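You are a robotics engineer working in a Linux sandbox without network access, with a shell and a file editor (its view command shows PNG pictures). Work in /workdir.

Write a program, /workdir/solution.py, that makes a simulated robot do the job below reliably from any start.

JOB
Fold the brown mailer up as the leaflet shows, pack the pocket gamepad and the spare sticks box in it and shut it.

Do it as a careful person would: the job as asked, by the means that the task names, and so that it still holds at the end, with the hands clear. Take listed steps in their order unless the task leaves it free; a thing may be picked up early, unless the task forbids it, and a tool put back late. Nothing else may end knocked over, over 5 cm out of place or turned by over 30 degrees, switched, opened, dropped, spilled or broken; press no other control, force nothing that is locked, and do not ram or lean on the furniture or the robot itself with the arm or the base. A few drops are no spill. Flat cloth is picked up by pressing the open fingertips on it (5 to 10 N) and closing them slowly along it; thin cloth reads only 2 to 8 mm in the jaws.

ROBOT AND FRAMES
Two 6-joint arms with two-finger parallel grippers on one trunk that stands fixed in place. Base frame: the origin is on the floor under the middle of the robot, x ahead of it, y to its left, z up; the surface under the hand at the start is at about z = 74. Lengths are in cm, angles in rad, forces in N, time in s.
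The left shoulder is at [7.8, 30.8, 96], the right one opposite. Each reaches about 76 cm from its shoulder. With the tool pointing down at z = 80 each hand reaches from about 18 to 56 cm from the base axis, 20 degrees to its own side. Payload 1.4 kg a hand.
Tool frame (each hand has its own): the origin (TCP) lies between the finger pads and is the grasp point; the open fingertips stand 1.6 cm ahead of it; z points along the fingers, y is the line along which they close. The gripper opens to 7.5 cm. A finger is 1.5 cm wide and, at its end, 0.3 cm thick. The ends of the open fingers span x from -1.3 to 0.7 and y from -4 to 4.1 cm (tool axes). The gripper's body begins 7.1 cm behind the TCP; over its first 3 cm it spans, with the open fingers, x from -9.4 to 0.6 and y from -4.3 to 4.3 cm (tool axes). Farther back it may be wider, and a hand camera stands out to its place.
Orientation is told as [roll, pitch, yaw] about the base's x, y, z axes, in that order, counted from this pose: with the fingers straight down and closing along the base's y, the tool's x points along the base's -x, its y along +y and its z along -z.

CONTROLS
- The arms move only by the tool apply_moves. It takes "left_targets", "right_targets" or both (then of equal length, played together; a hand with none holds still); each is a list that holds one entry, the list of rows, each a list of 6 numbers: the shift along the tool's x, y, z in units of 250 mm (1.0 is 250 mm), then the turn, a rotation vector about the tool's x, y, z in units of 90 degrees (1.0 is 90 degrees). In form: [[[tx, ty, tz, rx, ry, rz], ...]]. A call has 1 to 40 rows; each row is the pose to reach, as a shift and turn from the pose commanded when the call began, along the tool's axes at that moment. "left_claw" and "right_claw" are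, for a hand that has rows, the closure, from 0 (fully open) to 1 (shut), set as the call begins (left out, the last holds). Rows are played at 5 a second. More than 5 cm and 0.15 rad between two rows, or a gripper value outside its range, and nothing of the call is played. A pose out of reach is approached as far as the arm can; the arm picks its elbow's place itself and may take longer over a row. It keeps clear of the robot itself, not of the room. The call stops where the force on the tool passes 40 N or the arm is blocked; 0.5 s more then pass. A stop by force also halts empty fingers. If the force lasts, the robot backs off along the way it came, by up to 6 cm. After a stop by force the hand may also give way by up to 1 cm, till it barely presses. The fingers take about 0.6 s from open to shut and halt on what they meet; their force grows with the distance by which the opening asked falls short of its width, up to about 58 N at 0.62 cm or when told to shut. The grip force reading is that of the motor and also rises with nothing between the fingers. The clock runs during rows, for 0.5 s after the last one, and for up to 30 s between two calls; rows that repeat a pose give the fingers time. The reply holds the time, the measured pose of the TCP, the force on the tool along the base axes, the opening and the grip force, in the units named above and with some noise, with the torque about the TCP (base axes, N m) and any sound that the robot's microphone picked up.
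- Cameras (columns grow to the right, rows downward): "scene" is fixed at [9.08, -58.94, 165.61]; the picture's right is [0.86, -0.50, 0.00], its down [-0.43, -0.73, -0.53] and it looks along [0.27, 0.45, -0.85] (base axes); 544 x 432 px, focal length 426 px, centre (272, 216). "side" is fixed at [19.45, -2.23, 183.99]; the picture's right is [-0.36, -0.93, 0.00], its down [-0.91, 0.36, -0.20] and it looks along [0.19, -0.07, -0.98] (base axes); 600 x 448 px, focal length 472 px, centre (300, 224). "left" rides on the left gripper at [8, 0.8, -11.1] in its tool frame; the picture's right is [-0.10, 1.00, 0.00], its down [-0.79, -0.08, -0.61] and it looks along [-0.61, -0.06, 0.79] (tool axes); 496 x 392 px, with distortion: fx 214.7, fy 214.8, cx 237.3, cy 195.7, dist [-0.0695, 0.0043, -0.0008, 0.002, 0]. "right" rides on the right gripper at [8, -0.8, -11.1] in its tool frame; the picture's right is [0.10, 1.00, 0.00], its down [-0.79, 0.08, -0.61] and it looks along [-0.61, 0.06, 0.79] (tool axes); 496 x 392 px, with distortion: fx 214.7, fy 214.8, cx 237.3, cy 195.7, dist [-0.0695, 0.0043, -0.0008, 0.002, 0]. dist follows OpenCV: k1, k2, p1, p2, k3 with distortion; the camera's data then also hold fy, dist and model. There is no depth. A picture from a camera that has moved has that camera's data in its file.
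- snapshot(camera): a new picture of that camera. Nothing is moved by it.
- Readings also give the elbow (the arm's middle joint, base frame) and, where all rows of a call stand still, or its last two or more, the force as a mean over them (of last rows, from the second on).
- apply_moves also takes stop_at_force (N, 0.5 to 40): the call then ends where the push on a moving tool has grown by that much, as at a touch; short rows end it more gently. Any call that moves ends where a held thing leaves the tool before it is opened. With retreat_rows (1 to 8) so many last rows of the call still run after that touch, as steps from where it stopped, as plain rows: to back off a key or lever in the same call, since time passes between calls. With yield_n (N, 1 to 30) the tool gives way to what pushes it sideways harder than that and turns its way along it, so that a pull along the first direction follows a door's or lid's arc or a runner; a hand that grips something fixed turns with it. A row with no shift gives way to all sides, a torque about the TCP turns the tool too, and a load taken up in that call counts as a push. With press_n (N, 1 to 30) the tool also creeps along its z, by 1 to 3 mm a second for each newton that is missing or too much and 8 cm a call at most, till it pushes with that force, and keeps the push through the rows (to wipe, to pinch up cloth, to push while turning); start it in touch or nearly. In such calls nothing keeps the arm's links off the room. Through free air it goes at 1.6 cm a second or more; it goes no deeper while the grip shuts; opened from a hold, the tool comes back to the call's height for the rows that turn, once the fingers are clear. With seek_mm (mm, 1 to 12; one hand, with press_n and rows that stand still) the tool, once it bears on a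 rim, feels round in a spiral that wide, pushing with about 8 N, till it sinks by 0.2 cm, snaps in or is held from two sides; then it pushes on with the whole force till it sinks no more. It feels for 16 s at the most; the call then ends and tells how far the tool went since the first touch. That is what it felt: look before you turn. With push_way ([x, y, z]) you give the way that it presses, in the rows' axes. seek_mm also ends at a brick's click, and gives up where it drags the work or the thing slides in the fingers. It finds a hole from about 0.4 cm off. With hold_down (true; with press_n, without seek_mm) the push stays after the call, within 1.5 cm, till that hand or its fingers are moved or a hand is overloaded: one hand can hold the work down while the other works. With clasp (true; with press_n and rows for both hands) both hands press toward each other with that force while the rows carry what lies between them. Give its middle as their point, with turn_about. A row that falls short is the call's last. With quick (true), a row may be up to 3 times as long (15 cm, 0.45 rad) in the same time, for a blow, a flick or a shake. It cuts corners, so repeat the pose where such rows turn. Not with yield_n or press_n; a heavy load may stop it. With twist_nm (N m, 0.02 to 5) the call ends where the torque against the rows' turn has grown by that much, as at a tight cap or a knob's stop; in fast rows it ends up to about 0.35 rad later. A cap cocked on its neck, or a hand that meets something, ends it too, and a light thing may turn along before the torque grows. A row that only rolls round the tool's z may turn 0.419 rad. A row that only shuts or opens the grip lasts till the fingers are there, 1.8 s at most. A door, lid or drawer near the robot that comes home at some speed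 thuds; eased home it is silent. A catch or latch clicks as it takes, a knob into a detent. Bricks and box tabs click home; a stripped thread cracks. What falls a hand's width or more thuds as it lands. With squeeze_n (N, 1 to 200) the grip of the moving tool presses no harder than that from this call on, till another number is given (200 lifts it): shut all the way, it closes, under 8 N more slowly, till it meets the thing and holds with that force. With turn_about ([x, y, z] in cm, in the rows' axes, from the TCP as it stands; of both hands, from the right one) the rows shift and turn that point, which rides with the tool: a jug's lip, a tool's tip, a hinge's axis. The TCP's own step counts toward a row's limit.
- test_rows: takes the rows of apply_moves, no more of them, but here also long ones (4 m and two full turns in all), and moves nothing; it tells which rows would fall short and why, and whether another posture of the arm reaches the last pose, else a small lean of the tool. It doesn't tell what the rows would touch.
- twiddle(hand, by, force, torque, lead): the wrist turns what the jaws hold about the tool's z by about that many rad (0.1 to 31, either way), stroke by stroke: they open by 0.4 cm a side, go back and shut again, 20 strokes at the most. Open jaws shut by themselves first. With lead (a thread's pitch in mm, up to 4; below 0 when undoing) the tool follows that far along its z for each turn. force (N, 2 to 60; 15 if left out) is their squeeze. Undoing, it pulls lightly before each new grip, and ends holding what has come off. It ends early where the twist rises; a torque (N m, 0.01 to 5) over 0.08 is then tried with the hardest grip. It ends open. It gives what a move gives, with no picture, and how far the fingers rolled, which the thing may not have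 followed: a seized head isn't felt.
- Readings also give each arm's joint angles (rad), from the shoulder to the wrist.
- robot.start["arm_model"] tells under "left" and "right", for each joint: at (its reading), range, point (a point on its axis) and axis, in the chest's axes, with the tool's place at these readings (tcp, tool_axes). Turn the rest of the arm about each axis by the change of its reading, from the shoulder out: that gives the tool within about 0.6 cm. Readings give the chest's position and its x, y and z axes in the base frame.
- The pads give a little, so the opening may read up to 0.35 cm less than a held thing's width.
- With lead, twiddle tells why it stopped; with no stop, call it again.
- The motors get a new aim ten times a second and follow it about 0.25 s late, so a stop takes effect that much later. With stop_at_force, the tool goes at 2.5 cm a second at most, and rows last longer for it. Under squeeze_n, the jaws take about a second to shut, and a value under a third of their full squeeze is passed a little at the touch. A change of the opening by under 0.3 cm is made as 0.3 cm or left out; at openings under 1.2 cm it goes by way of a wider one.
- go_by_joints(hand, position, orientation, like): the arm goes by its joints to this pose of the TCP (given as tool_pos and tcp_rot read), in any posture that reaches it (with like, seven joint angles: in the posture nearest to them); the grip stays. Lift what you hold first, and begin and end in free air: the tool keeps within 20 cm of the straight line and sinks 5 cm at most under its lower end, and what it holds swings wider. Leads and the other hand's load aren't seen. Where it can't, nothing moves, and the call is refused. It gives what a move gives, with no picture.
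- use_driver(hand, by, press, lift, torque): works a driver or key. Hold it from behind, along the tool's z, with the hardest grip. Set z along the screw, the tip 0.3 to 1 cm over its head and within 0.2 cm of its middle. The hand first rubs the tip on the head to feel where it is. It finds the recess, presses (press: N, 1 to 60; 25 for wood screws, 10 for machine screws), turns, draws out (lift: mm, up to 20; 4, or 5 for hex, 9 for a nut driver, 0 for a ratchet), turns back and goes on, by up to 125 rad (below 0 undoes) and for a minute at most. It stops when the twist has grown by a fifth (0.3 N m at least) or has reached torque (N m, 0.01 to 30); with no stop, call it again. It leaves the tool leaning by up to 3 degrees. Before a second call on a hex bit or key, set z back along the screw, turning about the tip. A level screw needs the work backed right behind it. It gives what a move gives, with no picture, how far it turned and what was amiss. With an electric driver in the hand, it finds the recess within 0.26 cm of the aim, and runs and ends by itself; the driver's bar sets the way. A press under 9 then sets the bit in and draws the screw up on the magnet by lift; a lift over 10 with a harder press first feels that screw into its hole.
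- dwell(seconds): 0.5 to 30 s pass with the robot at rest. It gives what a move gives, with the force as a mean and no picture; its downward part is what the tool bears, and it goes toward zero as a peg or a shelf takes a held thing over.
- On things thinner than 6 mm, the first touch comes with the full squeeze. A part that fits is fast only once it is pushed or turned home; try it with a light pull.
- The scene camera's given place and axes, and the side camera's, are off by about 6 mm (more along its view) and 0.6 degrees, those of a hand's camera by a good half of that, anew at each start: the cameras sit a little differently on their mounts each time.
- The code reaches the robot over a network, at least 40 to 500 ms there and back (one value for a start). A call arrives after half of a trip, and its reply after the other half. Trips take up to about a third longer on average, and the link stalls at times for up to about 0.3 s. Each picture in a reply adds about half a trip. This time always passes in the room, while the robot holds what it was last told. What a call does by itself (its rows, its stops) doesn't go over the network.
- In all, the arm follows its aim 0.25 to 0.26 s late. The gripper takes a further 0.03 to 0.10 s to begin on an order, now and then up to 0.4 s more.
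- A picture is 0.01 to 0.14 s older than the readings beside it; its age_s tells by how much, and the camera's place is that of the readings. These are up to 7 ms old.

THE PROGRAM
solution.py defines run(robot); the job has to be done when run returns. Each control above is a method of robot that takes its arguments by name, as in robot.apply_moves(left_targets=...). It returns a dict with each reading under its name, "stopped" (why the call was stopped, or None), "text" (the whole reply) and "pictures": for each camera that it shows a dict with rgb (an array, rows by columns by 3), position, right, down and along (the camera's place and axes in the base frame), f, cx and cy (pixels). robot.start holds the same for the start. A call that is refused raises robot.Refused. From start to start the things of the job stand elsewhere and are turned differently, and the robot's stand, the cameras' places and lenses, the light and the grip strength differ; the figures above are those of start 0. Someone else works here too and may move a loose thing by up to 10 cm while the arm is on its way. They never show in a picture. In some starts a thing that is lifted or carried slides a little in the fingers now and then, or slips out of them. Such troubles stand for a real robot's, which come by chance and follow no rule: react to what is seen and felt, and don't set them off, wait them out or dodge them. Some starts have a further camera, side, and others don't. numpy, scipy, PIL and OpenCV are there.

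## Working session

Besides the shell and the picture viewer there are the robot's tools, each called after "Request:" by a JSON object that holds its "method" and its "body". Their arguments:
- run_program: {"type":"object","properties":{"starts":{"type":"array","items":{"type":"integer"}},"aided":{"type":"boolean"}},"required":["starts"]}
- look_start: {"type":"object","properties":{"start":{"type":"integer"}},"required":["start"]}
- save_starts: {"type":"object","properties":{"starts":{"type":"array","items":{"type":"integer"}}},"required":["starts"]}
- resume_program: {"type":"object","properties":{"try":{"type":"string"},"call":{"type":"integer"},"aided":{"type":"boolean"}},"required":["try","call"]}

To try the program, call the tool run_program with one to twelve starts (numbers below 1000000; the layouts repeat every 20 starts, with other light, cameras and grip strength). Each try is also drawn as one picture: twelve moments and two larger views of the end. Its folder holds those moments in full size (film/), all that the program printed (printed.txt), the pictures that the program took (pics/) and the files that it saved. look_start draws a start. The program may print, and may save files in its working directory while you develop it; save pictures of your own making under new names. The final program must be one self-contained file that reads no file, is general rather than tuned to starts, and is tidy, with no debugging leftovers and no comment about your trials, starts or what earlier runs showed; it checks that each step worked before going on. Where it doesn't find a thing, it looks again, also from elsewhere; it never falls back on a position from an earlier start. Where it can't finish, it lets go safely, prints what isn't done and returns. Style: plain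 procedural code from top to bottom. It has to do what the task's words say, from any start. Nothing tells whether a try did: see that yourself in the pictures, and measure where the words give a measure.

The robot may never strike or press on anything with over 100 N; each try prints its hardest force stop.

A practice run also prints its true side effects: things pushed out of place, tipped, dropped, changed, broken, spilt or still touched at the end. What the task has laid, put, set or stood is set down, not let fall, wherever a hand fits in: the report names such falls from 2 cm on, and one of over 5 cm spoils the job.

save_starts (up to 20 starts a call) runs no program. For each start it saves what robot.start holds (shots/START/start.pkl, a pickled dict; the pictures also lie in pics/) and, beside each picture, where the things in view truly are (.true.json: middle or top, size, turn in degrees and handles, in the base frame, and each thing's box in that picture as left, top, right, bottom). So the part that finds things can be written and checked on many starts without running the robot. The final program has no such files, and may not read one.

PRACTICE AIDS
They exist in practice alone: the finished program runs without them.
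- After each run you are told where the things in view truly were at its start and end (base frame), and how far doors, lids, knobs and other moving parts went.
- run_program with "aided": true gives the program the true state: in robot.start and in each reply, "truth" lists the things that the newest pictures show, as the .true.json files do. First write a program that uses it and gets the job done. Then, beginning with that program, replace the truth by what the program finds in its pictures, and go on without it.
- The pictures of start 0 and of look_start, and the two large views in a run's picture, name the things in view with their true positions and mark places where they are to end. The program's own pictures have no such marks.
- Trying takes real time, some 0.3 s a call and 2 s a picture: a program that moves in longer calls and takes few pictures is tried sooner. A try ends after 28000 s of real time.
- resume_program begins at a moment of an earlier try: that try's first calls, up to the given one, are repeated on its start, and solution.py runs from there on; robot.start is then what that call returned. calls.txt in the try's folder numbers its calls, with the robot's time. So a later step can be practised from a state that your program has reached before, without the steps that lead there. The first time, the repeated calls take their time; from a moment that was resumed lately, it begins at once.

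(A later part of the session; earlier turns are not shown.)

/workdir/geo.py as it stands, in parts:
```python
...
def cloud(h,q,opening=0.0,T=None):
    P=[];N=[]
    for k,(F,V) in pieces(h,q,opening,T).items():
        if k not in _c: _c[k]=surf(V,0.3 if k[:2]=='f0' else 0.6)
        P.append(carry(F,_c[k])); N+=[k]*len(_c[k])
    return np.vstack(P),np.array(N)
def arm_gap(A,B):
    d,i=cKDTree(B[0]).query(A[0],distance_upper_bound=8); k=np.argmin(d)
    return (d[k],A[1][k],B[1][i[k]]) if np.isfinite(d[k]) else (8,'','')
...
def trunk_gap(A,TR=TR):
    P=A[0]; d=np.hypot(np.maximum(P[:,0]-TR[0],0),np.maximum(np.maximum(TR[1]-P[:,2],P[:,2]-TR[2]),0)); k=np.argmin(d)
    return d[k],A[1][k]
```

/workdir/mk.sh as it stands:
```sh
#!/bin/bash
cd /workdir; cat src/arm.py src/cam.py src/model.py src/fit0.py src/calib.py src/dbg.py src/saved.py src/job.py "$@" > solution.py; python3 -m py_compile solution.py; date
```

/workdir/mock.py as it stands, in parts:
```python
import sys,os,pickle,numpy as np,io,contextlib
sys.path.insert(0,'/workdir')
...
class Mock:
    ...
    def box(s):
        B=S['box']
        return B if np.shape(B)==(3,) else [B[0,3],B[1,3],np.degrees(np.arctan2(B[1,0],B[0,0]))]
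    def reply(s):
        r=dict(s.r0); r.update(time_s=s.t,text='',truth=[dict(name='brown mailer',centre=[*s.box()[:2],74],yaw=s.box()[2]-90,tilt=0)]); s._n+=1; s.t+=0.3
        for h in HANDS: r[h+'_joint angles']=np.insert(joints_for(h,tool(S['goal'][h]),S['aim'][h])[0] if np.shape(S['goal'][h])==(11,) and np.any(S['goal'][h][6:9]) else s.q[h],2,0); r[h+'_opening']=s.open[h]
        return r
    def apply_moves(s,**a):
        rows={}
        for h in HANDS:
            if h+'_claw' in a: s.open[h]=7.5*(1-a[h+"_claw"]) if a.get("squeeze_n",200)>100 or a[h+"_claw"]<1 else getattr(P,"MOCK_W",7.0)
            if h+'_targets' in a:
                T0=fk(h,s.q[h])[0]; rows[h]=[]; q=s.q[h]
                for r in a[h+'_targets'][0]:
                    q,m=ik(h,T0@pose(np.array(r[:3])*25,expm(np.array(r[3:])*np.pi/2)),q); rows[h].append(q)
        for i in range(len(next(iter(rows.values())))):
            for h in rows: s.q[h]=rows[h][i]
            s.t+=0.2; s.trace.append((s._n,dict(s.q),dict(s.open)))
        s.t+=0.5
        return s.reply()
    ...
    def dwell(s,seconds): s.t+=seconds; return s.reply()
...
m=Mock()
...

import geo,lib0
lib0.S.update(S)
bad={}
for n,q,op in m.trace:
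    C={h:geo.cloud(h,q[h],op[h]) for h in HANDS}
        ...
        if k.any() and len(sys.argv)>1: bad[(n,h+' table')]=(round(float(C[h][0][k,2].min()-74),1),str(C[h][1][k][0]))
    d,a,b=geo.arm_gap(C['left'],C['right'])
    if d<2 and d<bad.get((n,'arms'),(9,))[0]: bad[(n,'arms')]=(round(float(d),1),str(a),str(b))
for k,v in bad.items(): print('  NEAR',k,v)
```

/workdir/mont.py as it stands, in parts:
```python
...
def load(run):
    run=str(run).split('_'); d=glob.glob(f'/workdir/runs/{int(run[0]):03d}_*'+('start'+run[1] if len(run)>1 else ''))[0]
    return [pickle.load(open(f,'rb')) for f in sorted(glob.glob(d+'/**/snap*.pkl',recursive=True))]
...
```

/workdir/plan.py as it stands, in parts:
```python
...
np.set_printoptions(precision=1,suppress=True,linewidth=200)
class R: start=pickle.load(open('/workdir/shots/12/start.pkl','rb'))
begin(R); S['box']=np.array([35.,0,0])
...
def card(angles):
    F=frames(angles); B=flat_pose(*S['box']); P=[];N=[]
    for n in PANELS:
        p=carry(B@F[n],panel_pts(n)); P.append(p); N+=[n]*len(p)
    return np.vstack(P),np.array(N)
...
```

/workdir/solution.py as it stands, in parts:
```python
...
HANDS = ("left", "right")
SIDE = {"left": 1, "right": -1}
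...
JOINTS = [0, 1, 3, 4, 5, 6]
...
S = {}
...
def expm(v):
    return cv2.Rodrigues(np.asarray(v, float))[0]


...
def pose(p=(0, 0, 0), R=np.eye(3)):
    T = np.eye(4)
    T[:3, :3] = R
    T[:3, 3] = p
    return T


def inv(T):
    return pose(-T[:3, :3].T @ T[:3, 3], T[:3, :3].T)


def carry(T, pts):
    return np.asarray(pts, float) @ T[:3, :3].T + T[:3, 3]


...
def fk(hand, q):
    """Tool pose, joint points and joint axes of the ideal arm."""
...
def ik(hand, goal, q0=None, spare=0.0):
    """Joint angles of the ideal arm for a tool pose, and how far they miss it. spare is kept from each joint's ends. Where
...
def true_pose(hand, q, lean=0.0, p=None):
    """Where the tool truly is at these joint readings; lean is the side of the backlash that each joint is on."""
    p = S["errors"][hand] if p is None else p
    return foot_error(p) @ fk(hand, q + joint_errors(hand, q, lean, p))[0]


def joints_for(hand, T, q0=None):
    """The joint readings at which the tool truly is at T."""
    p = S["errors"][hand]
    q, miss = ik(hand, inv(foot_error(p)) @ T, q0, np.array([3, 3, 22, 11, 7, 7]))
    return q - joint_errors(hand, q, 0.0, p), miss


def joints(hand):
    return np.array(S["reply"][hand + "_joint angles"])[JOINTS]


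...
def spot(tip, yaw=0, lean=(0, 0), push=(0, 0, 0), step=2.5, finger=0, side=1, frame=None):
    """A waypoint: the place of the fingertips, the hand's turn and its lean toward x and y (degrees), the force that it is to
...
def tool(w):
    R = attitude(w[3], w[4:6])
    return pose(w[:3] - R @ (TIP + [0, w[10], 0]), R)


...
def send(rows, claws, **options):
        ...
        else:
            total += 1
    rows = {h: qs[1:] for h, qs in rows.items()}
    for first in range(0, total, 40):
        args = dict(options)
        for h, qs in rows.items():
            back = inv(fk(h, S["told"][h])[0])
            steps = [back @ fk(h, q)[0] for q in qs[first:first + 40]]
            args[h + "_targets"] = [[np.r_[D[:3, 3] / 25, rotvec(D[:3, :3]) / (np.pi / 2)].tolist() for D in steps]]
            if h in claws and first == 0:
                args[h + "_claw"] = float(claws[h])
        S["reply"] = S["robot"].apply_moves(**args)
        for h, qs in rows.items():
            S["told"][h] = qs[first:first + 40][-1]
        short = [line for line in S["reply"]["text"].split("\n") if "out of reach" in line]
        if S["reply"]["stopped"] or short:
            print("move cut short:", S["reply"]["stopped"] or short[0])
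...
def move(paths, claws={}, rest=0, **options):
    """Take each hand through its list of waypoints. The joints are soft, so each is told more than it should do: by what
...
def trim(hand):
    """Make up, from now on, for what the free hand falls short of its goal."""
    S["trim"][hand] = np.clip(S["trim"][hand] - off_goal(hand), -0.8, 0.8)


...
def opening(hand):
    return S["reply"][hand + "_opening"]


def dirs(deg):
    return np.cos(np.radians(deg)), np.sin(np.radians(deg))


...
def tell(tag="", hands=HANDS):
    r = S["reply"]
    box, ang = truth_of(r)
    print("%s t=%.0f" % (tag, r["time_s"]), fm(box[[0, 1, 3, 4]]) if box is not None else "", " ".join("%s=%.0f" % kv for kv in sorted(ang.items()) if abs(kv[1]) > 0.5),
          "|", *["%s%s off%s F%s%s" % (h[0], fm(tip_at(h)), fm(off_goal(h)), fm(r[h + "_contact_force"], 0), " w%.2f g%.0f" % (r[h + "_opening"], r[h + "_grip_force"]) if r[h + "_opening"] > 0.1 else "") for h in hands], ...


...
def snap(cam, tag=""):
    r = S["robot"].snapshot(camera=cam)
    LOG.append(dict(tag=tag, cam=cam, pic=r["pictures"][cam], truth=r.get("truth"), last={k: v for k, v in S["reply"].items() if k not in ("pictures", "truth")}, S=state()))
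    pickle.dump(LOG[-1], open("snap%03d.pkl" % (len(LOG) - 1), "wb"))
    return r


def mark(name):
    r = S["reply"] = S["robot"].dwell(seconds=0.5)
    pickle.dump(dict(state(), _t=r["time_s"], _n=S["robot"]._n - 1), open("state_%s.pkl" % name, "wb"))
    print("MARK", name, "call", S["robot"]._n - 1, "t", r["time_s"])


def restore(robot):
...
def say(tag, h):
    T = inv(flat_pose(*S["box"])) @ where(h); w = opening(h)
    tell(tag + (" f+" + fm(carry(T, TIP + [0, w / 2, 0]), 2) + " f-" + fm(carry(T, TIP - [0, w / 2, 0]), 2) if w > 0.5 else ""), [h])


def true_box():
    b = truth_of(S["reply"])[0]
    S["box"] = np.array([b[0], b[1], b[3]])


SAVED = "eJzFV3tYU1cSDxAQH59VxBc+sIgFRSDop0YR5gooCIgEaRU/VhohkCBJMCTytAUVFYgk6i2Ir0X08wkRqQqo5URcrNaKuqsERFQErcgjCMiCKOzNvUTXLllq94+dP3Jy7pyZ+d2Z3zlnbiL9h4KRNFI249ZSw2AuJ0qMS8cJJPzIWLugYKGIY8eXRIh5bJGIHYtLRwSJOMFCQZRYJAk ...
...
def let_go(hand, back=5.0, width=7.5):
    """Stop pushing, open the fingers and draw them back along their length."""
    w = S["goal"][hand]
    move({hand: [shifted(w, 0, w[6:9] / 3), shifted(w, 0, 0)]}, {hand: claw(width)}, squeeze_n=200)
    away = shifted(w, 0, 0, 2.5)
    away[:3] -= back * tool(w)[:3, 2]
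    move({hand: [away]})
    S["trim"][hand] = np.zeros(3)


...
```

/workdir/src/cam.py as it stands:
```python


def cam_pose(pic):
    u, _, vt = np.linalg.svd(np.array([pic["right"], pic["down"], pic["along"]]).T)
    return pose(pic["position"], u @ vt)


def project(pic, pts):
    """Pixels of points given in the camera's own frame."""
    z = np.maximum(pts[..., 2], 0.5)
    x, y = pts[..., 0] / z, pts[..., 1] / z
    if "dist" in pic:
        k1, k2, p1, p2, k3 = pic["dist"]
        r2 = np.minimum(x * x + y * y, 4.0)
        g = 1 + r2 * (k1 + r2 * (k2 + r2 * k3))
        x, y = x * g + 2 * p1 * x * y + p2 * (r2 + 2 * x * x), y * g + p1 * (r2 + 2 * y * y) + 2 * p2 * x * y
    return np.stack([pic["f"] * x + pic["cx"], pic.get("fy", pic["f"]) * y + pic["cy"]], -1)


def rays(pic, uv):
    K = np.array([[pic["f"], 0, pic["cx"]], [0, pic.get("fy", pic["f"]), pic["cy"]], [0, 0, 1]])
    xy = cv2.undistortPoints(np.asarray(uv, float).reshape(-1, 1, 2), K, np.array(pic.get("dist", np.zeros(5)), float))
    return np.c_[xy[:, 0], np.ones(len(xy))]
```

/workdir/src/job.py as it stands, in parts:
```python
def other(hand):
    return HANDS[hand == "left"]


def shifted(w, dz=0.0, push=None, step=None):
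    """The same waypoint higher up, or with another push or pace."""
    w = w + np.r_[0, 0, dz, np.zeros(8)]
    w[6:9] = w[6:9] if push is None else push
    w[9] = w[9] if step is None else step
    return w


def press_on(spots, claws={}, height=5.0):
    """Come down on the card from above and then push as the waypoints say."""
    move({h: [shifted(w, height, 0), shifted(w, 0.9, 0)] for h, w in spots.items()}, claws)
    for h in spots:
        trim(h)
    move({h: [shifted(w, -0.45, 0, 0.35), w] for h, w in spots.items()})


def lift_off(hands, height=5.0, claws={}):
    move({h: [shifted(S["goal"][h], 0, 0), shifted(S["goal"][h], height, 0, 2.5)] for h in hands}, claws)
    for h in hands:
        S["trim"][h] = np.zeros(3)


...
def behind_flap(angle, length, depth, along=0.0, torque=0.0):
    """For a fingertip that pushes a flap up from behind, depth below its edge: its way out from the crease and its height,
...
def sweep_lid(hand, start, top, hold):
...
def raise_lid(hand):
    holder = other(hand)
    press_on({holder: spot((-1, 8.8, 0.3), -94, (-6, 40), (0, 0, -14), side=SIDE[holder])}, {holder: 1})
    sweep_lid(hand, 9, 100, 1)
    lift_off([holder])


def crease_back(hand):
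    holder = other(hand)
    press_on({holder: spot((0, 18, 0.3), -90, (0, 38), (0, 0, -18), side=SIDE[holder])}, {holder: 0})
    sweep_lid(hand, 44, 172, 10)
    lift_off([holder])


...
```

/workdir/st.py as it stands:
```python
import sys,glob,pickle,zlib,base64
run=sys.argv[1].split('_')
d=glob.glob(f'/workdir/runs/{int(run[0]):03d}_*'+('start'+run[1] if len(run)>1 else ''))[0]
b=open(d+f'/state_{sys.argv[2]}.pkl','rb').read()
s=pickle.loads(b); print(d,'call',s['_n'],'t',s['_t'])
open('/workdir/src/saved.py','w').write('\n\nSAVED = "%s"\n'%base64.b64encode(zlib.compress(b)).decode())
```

```bash
cd /workdir; python3 - <<'E'
s=open('mock.py').read()
s=s.replace("s.trace.append((s._n,dict(s.q),dict(s.open)))","s.trace.append((s._n,dict(s.q),dict(s.open),s.extra()))")
s=s.replace("    def reply(s):","""    def extra(s):
        import inspect
        st=[f for f in inspect.stack(0) if f.filename.endswith('solution.py') and f.function not in ('send','move','<listcomp>')]
        real={h:joints_for(h,tool(S['goal'][h]),S['aim'][h])[0] if np.any(S['goal'][h][6:9]) else None for h in HANDS} if 0 else None
        return dict(box=np.array(s.box()),angles=dict(S.get('angles',{})),who='<'.join('%s:%d'%(f.function,f.lineno) for f in st[:2]),pushing={h:np.linalg.norm(S['goal'][h][6:9])>0 or s.was[h] for h in HANDS})
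    def reply(s):
        s.was={h:np.linalg.norm(S['goal'][h][6:9])>0 for h in HANDS}""")
s=s.replace("for n,q,op in m.trace:","""import plan
lib0.S.update(S); cards={}
for n,q,op,ex in m.trace:
    n=(n,ex['who'])""")
s=s.replace("    d,a,b=geo.arm_gap(C['left'],C['right'])\n","""    key=(tuple(ex['box']),tuple(sorted(ex['angles'].items())))
    if key not in cards: lib0.S['box']=ex['box']; cards[key]=plan.card(ex['angles'])
    for h in HANDS:
        if ex['angles'] and not ex['pushing'][h]:
            T=true_pose(h,q[h]); A=geo.cloud(h,q[h],op[h],T); k=carry(inv(T),A[0])[:,2]<-1.2
            d,a,b=geo.arm_gap((A[0][k],A[1][k]),cards[key])
            if d<0.7 and d<bad.get((n,h+' card'),(9,))[0]: bad[(n,h+' card')]=(round(float(d),1),str(a),str(b))
    d,a,b=geo.arm_gap(C['left'],C['right'])
""")
s=s.replace("import geo,lib0\nlib0.S.update(S)","import geo,lib0")
s=s.replace("import sys,os,pickle","import sys; sys.path.insert(0,'/workdir'); import plan\nimport sys,os,pickle",1)
open('mock.py','w').write(s)

s=open('src/job.py').read()
s=s.replace('''    sweep_lid(hand, 44, 172, 10)
    lift_off([holder])
''','''    sweep_lid(hand, 42, 147, 10)
    S["angles"]["back"] = 86
    lift_off([holder])


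def crease_front(hand):
    def at(angle, along=0.0, torque=0.0, clear=0.0, step=2.0):
        out, up, push_out, push_up = behind_flap(angle, 6.3, 1.8, along, torque)
        return spot((-5.66 - out - clear - 0.2, 4, up), -90, (0, 5), (-push_out, 0, push_up), step, side=SIDE[hand])

    holder = other(hand)
    press_on({holder: spot((2.5, 6, 0.3), -90, (-3, 33), (0, 0, -16), side=SIDE[holder])}, {holder: 1})
    move({hand: [shifted(at(13, clear=1.0), 6), shifted(at(13, clear=1.0), 1.5)]}, {hand: 1})
    trim(hand)
    move({hand: [at(13, clear=1.0, step=0.7), at(13, step=0.5)]}); say("down", hand)
    move({hand: [at(13, 4.5), at(22, 4.5, 6, step=0.5), at(35, 4, 13, step=0.7), at(50, 2.5, 19, step=0.8)]}); say("50", hand)
    move({hand: [at(a, 0, 19, step=1.2) for a in (70, 90, 110, 125)] + [at(142, 0, 24, step=1.2)]}); say("142", hand)
    S["reply"] = S["robot"].dwell(seconds=10); say("held", hand)
    move({hand: [at(125, 0, 13), at(105, 0, 6), at(85), at(80, clear=1.0), shifted(at(80, clear=1.0), 6)]}); say("free", hand)
    S["trim"][hand] = np.zeros(3)
    S["angles"]["front"] = 85
    lift_off([holder])


def fold_ear(hand, end):
    def at(angle, torque=0.0, clear=0.0, step=2.0):
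        c, s = dirs(angle)
        off = clear + np.interp(angle, [0, 30, 60], [1.3 + 0.25 * end, 0.85, 0.7])
        lean = (np.interp(angle, [60, 135], [-15, -22]), np.interp(angle, [60, 135], [35, 42])) if end > 0 else (-3, 20)
        return spot((end * (5.9 - 3.3 * s + off * c), 9.5 + 3.3 * c + off * s, 3.5), 72, lean,
                    np.array([-end * c, -s, 0]) * torque / 3.3, step, side=SIDE[hand])

    start = at(0, clear=1.2)
    outside = start + spot((0, 5, 2), frame=(0, 0, S["box"][2]), side=SIDE[hand]) * np.r_[1, 1, 0, np.zeros(8)] + np.r_[0, 0, 2, np.zeros(8)]
    move({hand: [outside, start]}, {hand: 1})
    trim(hand); say("start", hand)
    move({hand: [at(0), at(20, 4), at(40, 4.5), at(60, 4.5), at(80, 4.5)]}); say("80", hand)
    move({hand: [at(100, 4.5), at(118, 4.5), at(135, 4.5)]}, rest=8); say("135", hand)
    move({hand: [at(115, 3), at(90, 1.5), at(65), at(60, clear=2.0)]}); say("free", hand)
    S["trim"][hand] = np.zeros(3)
    S["angles"][("back" if end > 0 else "front") + hand[0].upper()] = 75


def fold_ears(hand):
    holder = other(hand)
    press_on({holder: spot((0, 3, 0.3), -90, (-5, 33), (0, 0, -10), side=SIDE[holder])}, {holder: 1}, 9)
    fold_ear(hand, 1)
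    move({hand: [spot((-2, 19, 6), 72, (-5, 25), side=SIDE[hand])]})
    fold_ear(hand, -1)
    move({hand: [spot((-2, 19, 12), 72, (-5, 25), side=SIDE[hand])]})
    lift_off([holder], 9)
''')
s=s.replace("    sweep_lid(hand, 9, 100, 1)\n","    sweep_lid(hand, 9, 100, 1)\n    S[\"angles\"][\"back\"] = 43\n")
open('src/job.py','w').write(s)
E
cat > src/e12.py <<'E'


def look(tag):
    snap("scene"); S["reply"] = S["robot"].dwell(seconds=0.5); tell(tag)


def run(robot):
    restore(robot)
    S["angles"] = dict(back=41, front=14)
    move({"right": [spot((-5, 16, 12), -90, side=-1)]})
    crease_front("right")
    move({"right": [spot((-2, 18, 14), -60, side=-1), spot((2, 20, 17), 70, side=-1)], "left": [spot((0, 18, 9), -90, (0, 30))]}, {"right": 1})
    look("front"); true_box()
    mark("front")
    crease_back("right")
    move({"right": [spot((8, 19, 17), 70, (0, 10), side=-1), spot((6, 21, 9), 72, (-10, 30), side=-1)], "left": [spot((0, 14, 10), -90, (-5, 33))]}, {"left": 1})
    look("back"); true_box()
    mark("back")
    fold_ears("right")
    look("ears"); true_box()
    move({"left": [spot((-2, 20, 12), -90, (-5, 25)), spot((-2, 22, 12), 0, (0, 10)), spot((4, 21, 9), 72, (-10, 30))],
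          "right": [spot((-2, 22, 12), 0, (0, 10), side=-1), spot((0, 16, 10), -90, (-5, 33), side=-1)]})
    fold_ears("left")
    move({"right": [spot((-2, 20, 12), -90, (-5, 25), side=-1)]})
    look("ears"); true_box()
    mark("ears")
E
python3 st.py 34 front; ./mk.sh src/e12.py; python3 mock.py
```

```text
/workdir/runs/034_start12 call 38 t 161.5
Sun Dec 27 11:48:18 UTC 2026
mock ok: time 148 calls 64
left min [-0.07  0.02  1.85 -0.57  0.96 -1.31] max [0.68 0.73 2.57 0.9  1.62 1.79]
right min [-0.15  0.03  0.56 -0.5   0.91 -1.39] max [1.03 1.13 2.56 1.41 1.58 1.63]
  NEAR ((33, 'fold_ear:720<fold_ears:732'), 'right card') (0.5, 'f1-1', 'backR')
  NEAR ((47, 'press_on:574<fold_ears:731'), 'right card') (0.4, 'j6', 'tuck')
  NEAR ((49, 'fold_ear:720<fold_ears:732'), 'left card') (0.5, 'f1+1', 'backL')
```

```bash
cd /workdir; sed -i 's/spot((0, 3, 0.3), -90, (-5, 33), (0, 0, -10)/spot((-0.5, 3, 0.3), -90, (-8, 35), (0, 0, -10)/' src/job.py; ./mk.sh src/e12.py; python3 mock.py
```

```text
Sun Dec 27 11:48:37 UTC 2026
mock ok: time 148 calls 64
left min [-0.07  0.02  1.85 -0.57  0.96 -1.31] max [0.7  0.73 2.57 0.9  1.62 1.79]
right min [-0.15  0.03  0.56 -0.5   0.91 -1.39] max [1.03 1.13 2.56 1.41 1.58 1.63]
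  NEAR ((31, 'press_on:574<fold_ears:731'), 'left card') (0.6, 'plate', 'front')
  NEAR ((33, 'fold_ear:720<fold_ears:732'), 'right card') (0.5, 'f1-1', 'backR')
  NEAR ((47, 'press_on:574<fold_ears:731'), 'right card') (0.6, 'plate', 'front')
  NEAR ((49, 'fold_ear:720<fold_ears:732'), 'left card') (0.5, 'f1+1', 'backL')
```

Request:
{"method": "resume_program", "body": {"try": "034_start12", "call": 96, "aided": true}}

```text
start 12: the program ran to its end; ended at 317 s after 62 calls; force stops 0; side effects: none; picture: runs/035_start12/film.png
truly, at the start (base frame, cm): brown mailer middle [32.8, -0.5, 74.1], turned -87.0 degrees; pocket gamepad middle [43.8, 21.8, 74.8], turned -158.0 degrees; brown mailer inside top [33.2, -0.5, 74.3], turned -87.0 degrees; spare sticks box middle [45.4, -32.0, 75.0], turned -119.0 degrees; brown mailer right wall top middle [33.5, -17.0, 74.1], turned to 0.0 degrees (shut 90.0, open 0.0); brown mailer right inner wall middle [33.6, -20.4, 74.1], turned to 0.0 degrees (shut 90.0, open 0.0); brown mailer left wall top middle [32.0, 15.9, 74.1], turned to 0.0 degrees (shut 90.0, open 0.0); brown mailer right outer wall middle [33.3, -13.5, 74.1], turned to -0.0 degrees (shut 90.0, open 0.0); brown mailer left inner wall middle [31.9, 19.4, 74.1], turned to 0.0 degrees (shut 90.0, open 0.0); brown mailer left outer wall middle [32.2, 12.5, 74.1], turned to -0.0 degrees (shut 90.0, open 0.0); brown mailer left back ear middle [40.9, 11.8, 74.1], turned to 0.0 degrees (shut 90.0, open 0.0); brown mailer right back ear middle [41.9, -12.1, 74.1], turned to 0.0 degrees (shut 90.0, open 0.0); brown mailer right front ear middle [24.6, -12.9, 74.1], turned to -0.0 degrees (shut 90.0, open 0.0); brown mailer left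 front ear middle [23.6, 11.1, 74.1], turned to -0.0 degrees (shut 90.0, open 0.0); brown mailer left lid wing middle [49.8, 11.3, 74.1], turned to 0.0 degrees (shut 90.0, open 0.0); brown mailer right lid wing middle [50.7, -10.8, 74.1], turned to 0.0 degrees (shut 90.0, open 0.0)
truly, at the end (base frame, cm): brown mailer middle [37.2, -1.5, 74.1], turned -87.0 degrees; pocket gamepad middle [46.8, 22.2, 74.8], turned -157.0 degrees; brown mailer inside top [37.6, -1.5, 74.3], turned -87.0 degrees; spare sticks box middle [45.4, -32.0, 75.0], turned -119.0 degrees; brown mailer right inner wall middle [38.3, -21.4, 74.2], turned to -0.1 degrees (shut 90.0, open 0.0); brown mailer left inner wall middle [36.0, 18.3, 74.2], turned to 0.6 degrees (shut 90.0, open 0.0); brown mailer left wall top middle [36.2, 14.9, 74.2], turned to -0.7 degrees (shut 90.0, open 0.0); brown mailer right wall top middle [38.1, -18.0, 74.2], turned to 0.2 degrees (shut 90.0, open 0.0); brown mailer left lid wing middle [46.3, 10.0, 85.2], turned to 0.0 degrees (shut 90.0, open 0.0); brown mailer left front ear middle [28.8, 10.0, 76.3], turned to 1.0 degrees (shut 90.0, open 0.0); brown mailer left back ear middle [41.1, 9.1, 77.8], turned to 69.7 degrees (shut 90.0, open 0.0); brown mailer left outer wall middle [36.4, 11.4, 74.2], turned to 0.1 degrees (shut 90.0, open 0.0); brown mailer right front ear middle [30.0, -14.0, 76.3], turned to -1.4 degrees (shut 90.0, open 0.0); brown mailer right lid wing middle [47.5, -12.0, 85.3], turned to 1.4 degrees (shut 90.0, open 0.0); brown mailer right outer wall middle [37.9, -14.5, 74.2], turned to 0.0 degrees (shut 90.0, open 0.0); brown mailer right back ear middle [42.2, -11.6, 77.8], turned to 70.9 degrees (shut 90.0, open 0.0)
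truly, parts that move: brown mailer right wall top turns from 90 (shut) to 0 (open) degrees: 0 at the start, 0 to 0.4 on the way, 0.2 at the end; brown mailer right inner wall turns from 90 (shut) to 0 (open) degrees: 0 at the start, -0.1 to 0 on the way, -0.1 at the end; brown mailer left wall top turns from 90 (shut) to 0 (open) degrees: 0 at the start, -0.9 to 0.3 on the way, -0.7 at the end; brown mailer right outer wall turns from 90 (shut) to 0 (open) degrees: -0 at the start, -0.1 to 0.5 on the way, 0 at the end; brown mailer left inner wall turns from 90 (shut) to 0 (open) degrees: 0 at the start, 0 to 1 on the way, 0.6 at the end; brown mailer left outer wall turns from 90 (shut) to 0 (open) degrees: -0 at the start, -0 to 2.1 on the way, 0.1 at the end; brown mailer left back ear turns from 90 (shut) to 0 (open) degrees: 0 at the start, -6.2 to 129.1 on the way, 69.7 at the end; brown mailer right back ear turns from 90 (shut) to 0 (open) degrees: 0 at the start, -6.2 to 130.7 on the way, 70.9 at the end
0,3.4) off(0.5,-0.2,-0.1) F(3,-2,-2)
135 t=256 (36.9,-1.8,3.0,0.0) back=70 backL=-1 backR=131 front=57 frontL=1 frontR=1 topL=-1 wingR=1 | r(3.4,-7.7,3.5) off(0.3,-0.1,0.0) F(-0,-1,2)
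free t=258 (36.9,-1.8,3.0,0.0) back=70 backL=-1 backR=71 front=57 frontL=1 frontR=1 topL=-1 wingR=1 | r(4.5,-13.6,3.5) off(0.1,-0.1,0.0) F(-3,-0,1)
start t=262 (36.9,-1.8,3.0,0.0) back=70 backL=-1 backR=71 front=32 frontL=1 frontR=-3 topL=-1 | r(-10.0,-14.0,2.7) off(-1.8,-1.3,-0.8) F(-0,-4,6)
80 t=264 (36.9,-1.8,3.0,0.0) back=70 backL=-1 backR=71 front=45 frontL=1 frontR=-2 topL=-1 wingR=1 | r(-1.8,-9.5,4.6) off(0.9,1.3,1.1) F(-2,-1,0)
135 t=267 (36.9,-1.8,3.0,0.0) back=70 backL=-1 backR=71 front=45 frontL=1 frontR=-1 topL=-1 wingR=1 | r(-3.2,-6.4,4.4) off(-0.2,1.2,0.9) F(3,0,-2)
free t=268 (36.9,-1.8,3.0,0.0) back=70 backL=-1 backR=71 front=45 frontL=1 frontR=-1 topL=-1 | r(-3.7,-12.6,4.2) off(0.7,0.9,0.7) F(3,1,-1)
ears t=274 (36.9,-1.8,3.0,0.0) back=70 backL=-1 backR=71 front=45 frontL=1 frontR=-1 lid=1 wingR=1 | l(-0.5,3.0,9.7) off(0.0,0.0,0.4) F(1,-1,-2) r(-1.9,-19.0,12.1) off(0.1,0.0,0.1) F(-0,0,-1)
start t=290 (37.1,-1.6,3.0,0.0) back=70 backL=1 backR=71 front=46 frontR=-1 innerL=1 lid=1 topL=-1 | l(8.7,12.9,3.4) off(0.0,0.1,-0.1) F(0,1,0)
80 t=292 (37.1,-1.6,3.0,0.0) back=88 backL=79 backR=71 front=46 frontL=1 frontR=-1 innerL=1 topL=-1 | l(2.8,10.8,3.6) off(0.1,0.0,0.1) F(1,2,2)
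135 t=294 (37.1,-1.6,3.0,0.0) back=70 backL=129 backR=71 front=46 frontL=1 frontR=-1 innerL=1 topL=-1 | l(3.5,7.5,3.8) off(0.5,-0.1,0.3) F(-2,2,2)
free t=297 (37.1,-1.6,3.0,0.0) back=70 backL=70 backR=71 front=46 frontL=1 frontR=-1 innerL=1 topL=-1 | l(4.3,13.3,3.5) off(-0.1,-0.2,0.0) F(-3,0,0)
start t=300 (37.1,-1.6,3.0,0.0) back=70 backL=70 backR=71 front=46 frontL=1 frontR=-1 innerL=1 topL=-1 | l(-8.1,12.9,3.4) off(0.0,0.1,-0.1) F(0,2,1)
80 t=302 (37.1,-1.6,3.0,0.0) back=70 backL=70 backR=71 front=46 frontL=1 frontR=-1 innerL=1 topL=-1 | l(-2.3,10.0,4.0) off(0.5,-0.7,0.5) F(-1,2,-0)
135 t=305 (37.1,-1.6,3.0,0.0) back=70 backL=70 backR=71 front=46 frontL=1 frontR=-1 innerL=1 topL=-1 | l(-4.0,7.3,3.5) off(-0.9,-0.4,-0.0) F(-1,1,0)
free t=307 (37.1,-1.6,3.0,0.0) back=70 backL=70 backR=71 front=46 frontL=1 frontR=-1 innerL=1 topL=-1 | l(-4.6,13.4,3.5) off(-0.2,-0.1,0.0) F(1,-2,-2)
ears t=315 (37.2,-1.5,3.0,0.0) backL=70 backR=71 frontL=1 frontR=-1 innerL=1 topL=-1 wingR=1 | l(-1.9,19.2,12.2) off(0.1,0.2,0.2) F(0,-1,-1) r(-1.9,-20.2,12.0) off(0.1,-0.2,-0.0) F(-0,1,-2)
MARK ears call 62 t 316.6
```

```bash
cd /workdir; head -22 runs/035_start12/printed.txt | sed 's/ [a-zA-Z]*=-\?1\b//g' | cut -c1-200
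```

```text
down t=177 (35.8,-1.2,0.0,0.0) back=41 front=18 | r(-12.6,-4.1,0.3) off(-0.1,-0.1,-0.0) F(-3,-1,-0)
50 t=179 (36.2,-1.3,2.0,0.0) back=41 front=47 | r(-10.5,-4.7,3.0) off(-0.1,-0.7,-0.1) F(-5,-2,-3)
142 t=182 (36.4,-1.3,3.0,0.0) back=41 front=99 | r(-5.0,-4.7,5.1) off(-2.5,-0.7,2.1) F(-18,-11,17)
held t=192 (36.5,-1.3,3.0,0.0) back=41 front=100 | r(-5.0,-4.7,5.1) off(-2.4,-0.7,2.1) F(-14,-7,16)
free t=195 (36.5,-1.3,3.0,0.0) back=41 front=57 | r(-8.1,-3.9,10.7) off(0.3,0.1,0.1) F(-1,-0,-2)
front t=205 (36.5,-1.4,3.0,0.0) | l(0.1,18.0,9.0) off(0.1,-0.0,0.0) F(2,-1,-1) r(1.9,-20.1,16.9) off(-0.1,-0.1,-0.1) F(2,-0,-1)
MARK front call 14 t 206.0
over t=213 (36.7,-1.5,3.0,0.0) back=41 | r(19.5,-9.5,11.8) off(-0.1,0.2,0.1) F(-7,-2,-1)
down t=215 (36.7,-1.5,3.0,0.0) back=43 | r(18.5,-10.1,9.0) off(0.2,-0.3,-0.2) F(10,3,-0)
begun t=217 (36.6,-1.5,3.0,0.0) back=56 | r(15.4,-10.0,11.2) off(-0.3,-0.3,-0.3) F(4,0,1)
91 t=220 (36.6,-1.5,3.0,0.0) back=90 lid=4 | r(5.2,-9.9,14.1) off(-0.5,-0.2,-0.5) F(10,2,1)
119 t=221 (36.6,-1.5,3.0,0.0) lid=6 | r(-1.3,-9.9,12.6) off(-0.2,-0.2,-0.3) F(4,1,1)
147 t=223 (36.6,-1.5,3.0,0.0) backL=-2 backR=-2 lid=15 | r(-6.0,-9.9,8.2) off(0.4,-0.1,0.0) F(2,-0,2)
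held t=234 (36.6,-1.5,3.0,0.0) backL=-6 backR=-6 lid=13 | r(-6.0,-9.9,8.2) off(0.3,-0.1,0.0) F(4,0,1)
free t=237 (36.6,-1.5,3.0,0.0) back=80 front=57 lid=3 | r(11.3,-9.9,18.5) off(0.3,-0.1,-0.7) F(-0,1,-0)
back t=243 (36.7,-1.6,3.0,0.0) lid=3 | l(-0.1,13.9,10.0) off(-0.0,-0.1,0.0) F(0,-0,-1) r(5.9,-20.9,8.9) off(-0.1,0.1,-0.1) F(0,0,1)
MARK back call 29 t 244.5
start t=251 (36.9,-1.8,3.0,0.0) back=80 front=57 lid=3 | r(8.4,-12.7,3.4) off(-0.2,0.1,-0.1) F(0,-0,2)
80 t=253 (36.9,-1.8,3.0,0.0) back=88 backR=81 front=57 | r(3.2,-11.0,3.4) off(0.5,-0.2,-0.1) F(3,-2,-2)
135 t=256 (36.9,-1.8,3.0,0.0) back=70 backR=131 front=57 | r(3.4,-7.7,3.5) off(0.3,-0.1,0.0) F(-0,-1,2)
free t=258 (36.9,-1.8,3.0,0.0) back=70 backR=71 front=57 | r(4.5,-13.6,3.5) off(0.1,-0.1,0.0) F(-3,-0,1)
start t=262 (36.9,-1.8,3.0,0.0) back=70 backR=71 front=32 frontR=-3 | r(-10.0,-14.0,2.7) off(-1.8,-1.3,-0.8) F(-0,-4,6)
```

```bash
cd /workdir; cat > mock.py <<'E'
import sys; sys.path.insert(0,'/workdir'); import plan
import os,pickle,numpy as np,io,contextlib,inspect
import solution as P
from solution import *
os.makedirs('/tmp/mk',exist_ok=True); os.chdir('/tmp/mk')
ideal={h:[] for h in HANDS}
_jf=P.joints_for
def jf(h,T,q0=None):
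    q,m=_jf(h,T,q0)
    if sys._getframe(1).f_code.co_name in('move','jump'): ideal[h].append(true_pose(h,q)), ideal[h].append(q)
    return q,m
P.joints_for=jf
_tf=lambda h,q:true_pose(h,q)
class Mock:
    class Refused(Exception): pass
    def __init__(s):
        s.r0=pickle.load(open('/workdir/shots/12/start.pkl','rb')); s._n=1; s.t=0
        if hasattr(P,'SAVED'): S.update(pickle.loads(zlib.decompress(base64.b64decode(SAVED))))
        s.q={h:S['told'][h].copy() for h in HANDS}; s.open={h:7.5 if S.get('opening') is None else S['opening'][h] for h in HANDS}; s.trace=[]; s.real=[]
        s.now={h:_jf(h,tool(S['goal'][h]),S['aim'][h])[0] for h in HANDS}
        s.start=s.reply()
    def box(s): return S['box']
    def extra(s):
        st=[f for f in inspect.stack(0) if f.filename.endswith('solution.py') and f.function not in ('send','move','<listcomp>')]
        return dict(box=np.array(s.box()),angles=dict(S.get('angles',{})),who='<'.join('%s:%d'%(f.function,f.lineno) for f in st[:2]),pushing={h:np.linalg.norm(S['goal'][h][6:9])>0 or s.was[h] for h in HANDS})
    def reply(s):
        s.was={h:np.linalg.norm(S['goal'][h][6:9])>0 for h in HANDS}
        r=dict(s.r0); r.update(time_s=s.t,text='',truth=[dict(name='brown mailer',centre=[*s.box()[:2],74],yaw=s.box()[2]-90,tilt=0)]); s._n+=1; s.t+=0.3
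        for h in HANDS: r[h+'_joint angles']=np.insert(s.now[h],2,0); r[h+'_opening']=s.open[h]
        return r
    def flush(s,ex):
        n=max(len(v) for v in ideal.values())//2
        for i in range(n):
            for h in HANDS:
                if 2*i<len(ideal[h]): s.now[h]=ideal[h][2*i+1]
            s.real.append((s._n,dict(s.now),dict(s.open),ex))
        for h in HANDS: ideal[h].clear()
    def apply_moves(s,**a):
        rows={}; ex=s.extra()
        for h in HANDS:
            if h+'_claw' in a: s.open[h]=7.5*(1-a[h+"_claw"]) if a.get("squeeze_n",200)>100 or a[h+"_claw"]<1 else getattr(P,"MOCK_W",7.0)
            if h+'_targets' in a:
                T0=fk(h,s.q[h])[0]; rows[h]=[]; q=s.q[h]
                for r in a[h+'_targets'][0]:
                    q,m=ik(h,T0@pose(np.array(r[:3])*25,expm(np.array(r[3:])*np.pi/2)),q); rows[h].append(q)
        for i in range(len(next(iter(rows.values())))):
            for h in rows: s.q[h]=rows[h][i]
            s.t+=0.2; s.trace.append((s._n,dict(s.q),dict(s.open),ex))
        s.t+=0.5; s.flush(ex)
        return s.reply()
    def go_by_joints(s,hand,position,orientation,like):
        ex=s.extra(); s.q[hand]=np.array(like)[JOINTS]; s.t+=1.5; s.trace.append((s._n,dict(s.q),dict(s.open),ex)); s.flush(ex); return s.reply()
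    def dwell(s,seconds): s.t+=seconds; return s.reply()
    def snapshot(s,camera): return s.reply()
m=Mock()
buf=io.StringIO()
try:
    with contextlib.redirect_stdout(buf): P.run(m)
except Exception:
    print(buf.getvalue()[-300:]); raise
print('mock ok: time %.0f calls %d'%(m.t,m._n))
import geo,lib0
lib0.S.update(S); cards={}; bad={}
def note(key,d,*w):
    if d<bad.get(key,(9,))[0]: bad[key]=(round(float(d),1),*map(str,w))
for n,q,op,ex in m.trace:
    n=(n,ex['who']); C={h:geo.cloud(h,q[h],op[h]) for h in HANDS}
    for h in HANDS:
        d,k=geo.trunk_gap(C[h])
        if d<1.4: note((n,h+' trunk'),d,k)
    d,a,b=geo.arm_gap(C['left'],C['right'])
    if d<2: note((n,'cmd arms'),d,a,b)
for n,q,op,ex in m.real:
    n=(n,ex['who']); T={h:true_pose(h,q[h]) for h in HANDS}; C={h:geo.cloud(h,q[h],op[h],T[h]) for h in HANDS}
    key=(tuple(ex['box']),tuple(sorted(ex['angles'].items())))
    if key not in cards: lib0.S['box']=ex['box']; cards[key]=plan.card(ex['angles'])
    for h in HANDS:
        A=C[h]; z=carry(inv(T[h]),A[0])[:,2]; k=z<-1.2
        if ex['angles']:
            if ex['pushing'][h]: k=z<-4
            d,a,b=geo.arm_gap((A[0][k],A[1][k]),cards[key])
            if d<0.7: note((n,h+' card'),d,a,b)
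        k=z<-3; i=np.argmin(A[0][k,2])
        if A[0][k,2][i]<75.3: note((n,h+' table'),A[0][k,2][i]-74,A[1][k][i])
    d,a,b=geo.arm_gap(C['left'],C['right'])
    if d<2: note((n,'arms'),d,a,b)
for k,v in sorted(bad.items()): print('  NEAR',*k[0],k[1],*v)
E
python3 mock.py
```

```text
mock ok: time 148 calls 64
  NEAR 8 crease_front:702<run:774 arms 0.0 f2-1 f2-1
  NEAR 8 crease_front:702<run:774 cmd arms 1.8 j6 plate
  NEAR 10 crease_front:704<run:774 arms 0.2 plate f2-1
  NEAR 32 press_on:577<fold_ears:731 left card 0.3 plate front
  NEAR 33 fold_ear:720<fold_ears:732 left card 0.4 plate front
  NEAR 34 fold_ear:722<fold_ears:732 left card 0.4 plate front
  NEAR 35 fold_ear:723<fold_ears:732 left card 0.4 plate front
  NEAR 36 fold_ear:724<fold_ears:732 left card 0.4 plate front
  NEAR 37 fold_ears:733<run:782 left card 0.4 plate front
  NEAR 38 fold_ear:720<fold_ears:734 left card 0.4 plate front
  NEAR 39 fold_ear:722<fold_ears:734 left card 0.4 plate front
  NEAR 40 fold_ear:723<fold_ears:734 left card 0.4 plate front
  NEAR 41 fold_ear:724<fold_ears:734 left card 0.4 plate front
  NEAR 42 fold_ears:735<run:782 left card 0.4 plate front
  NEAR 43 lift_off:581<fold_ears:736 left card 0.4 plate front
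  NEAR 48 press_on:577<fold_ears:731 right card 0.3 plate front
  NEAR 49 fold_ear:720<fold_ears:732 right card 0.4 plate front
  NEAR 50 fold_ear:722<fold_ears:732 right card 0.4 plate front
  NEAR 51 fold_ear:723<fold_ears:732 right card 0.4 plate front
  NEAR 52 fold_ear:724<fold_ears:732 right card 0.4 plate front
  NEAR 53 fold_ears:733<run:786 right card 0.4 plate front
  NEAR 54 fold_ear:720<fold_ears:734 right card 0.4 plate front
  NEAR 55 fold_ear:722<fold_ears:734 right card 0.4 plate front
  NEAR 56 fold_ear:723<fold_ears:734 right card 0.4 plate front
  NEAR 57 fold_ear:724<fold_ears:734 right card 0.4 plate front
  NEAR 58 fold_ears:735<run:786 right card 0.4 plate front
  NEAR 59 lift_off:581<fold_ears:736 right card 0.4 plate front
```

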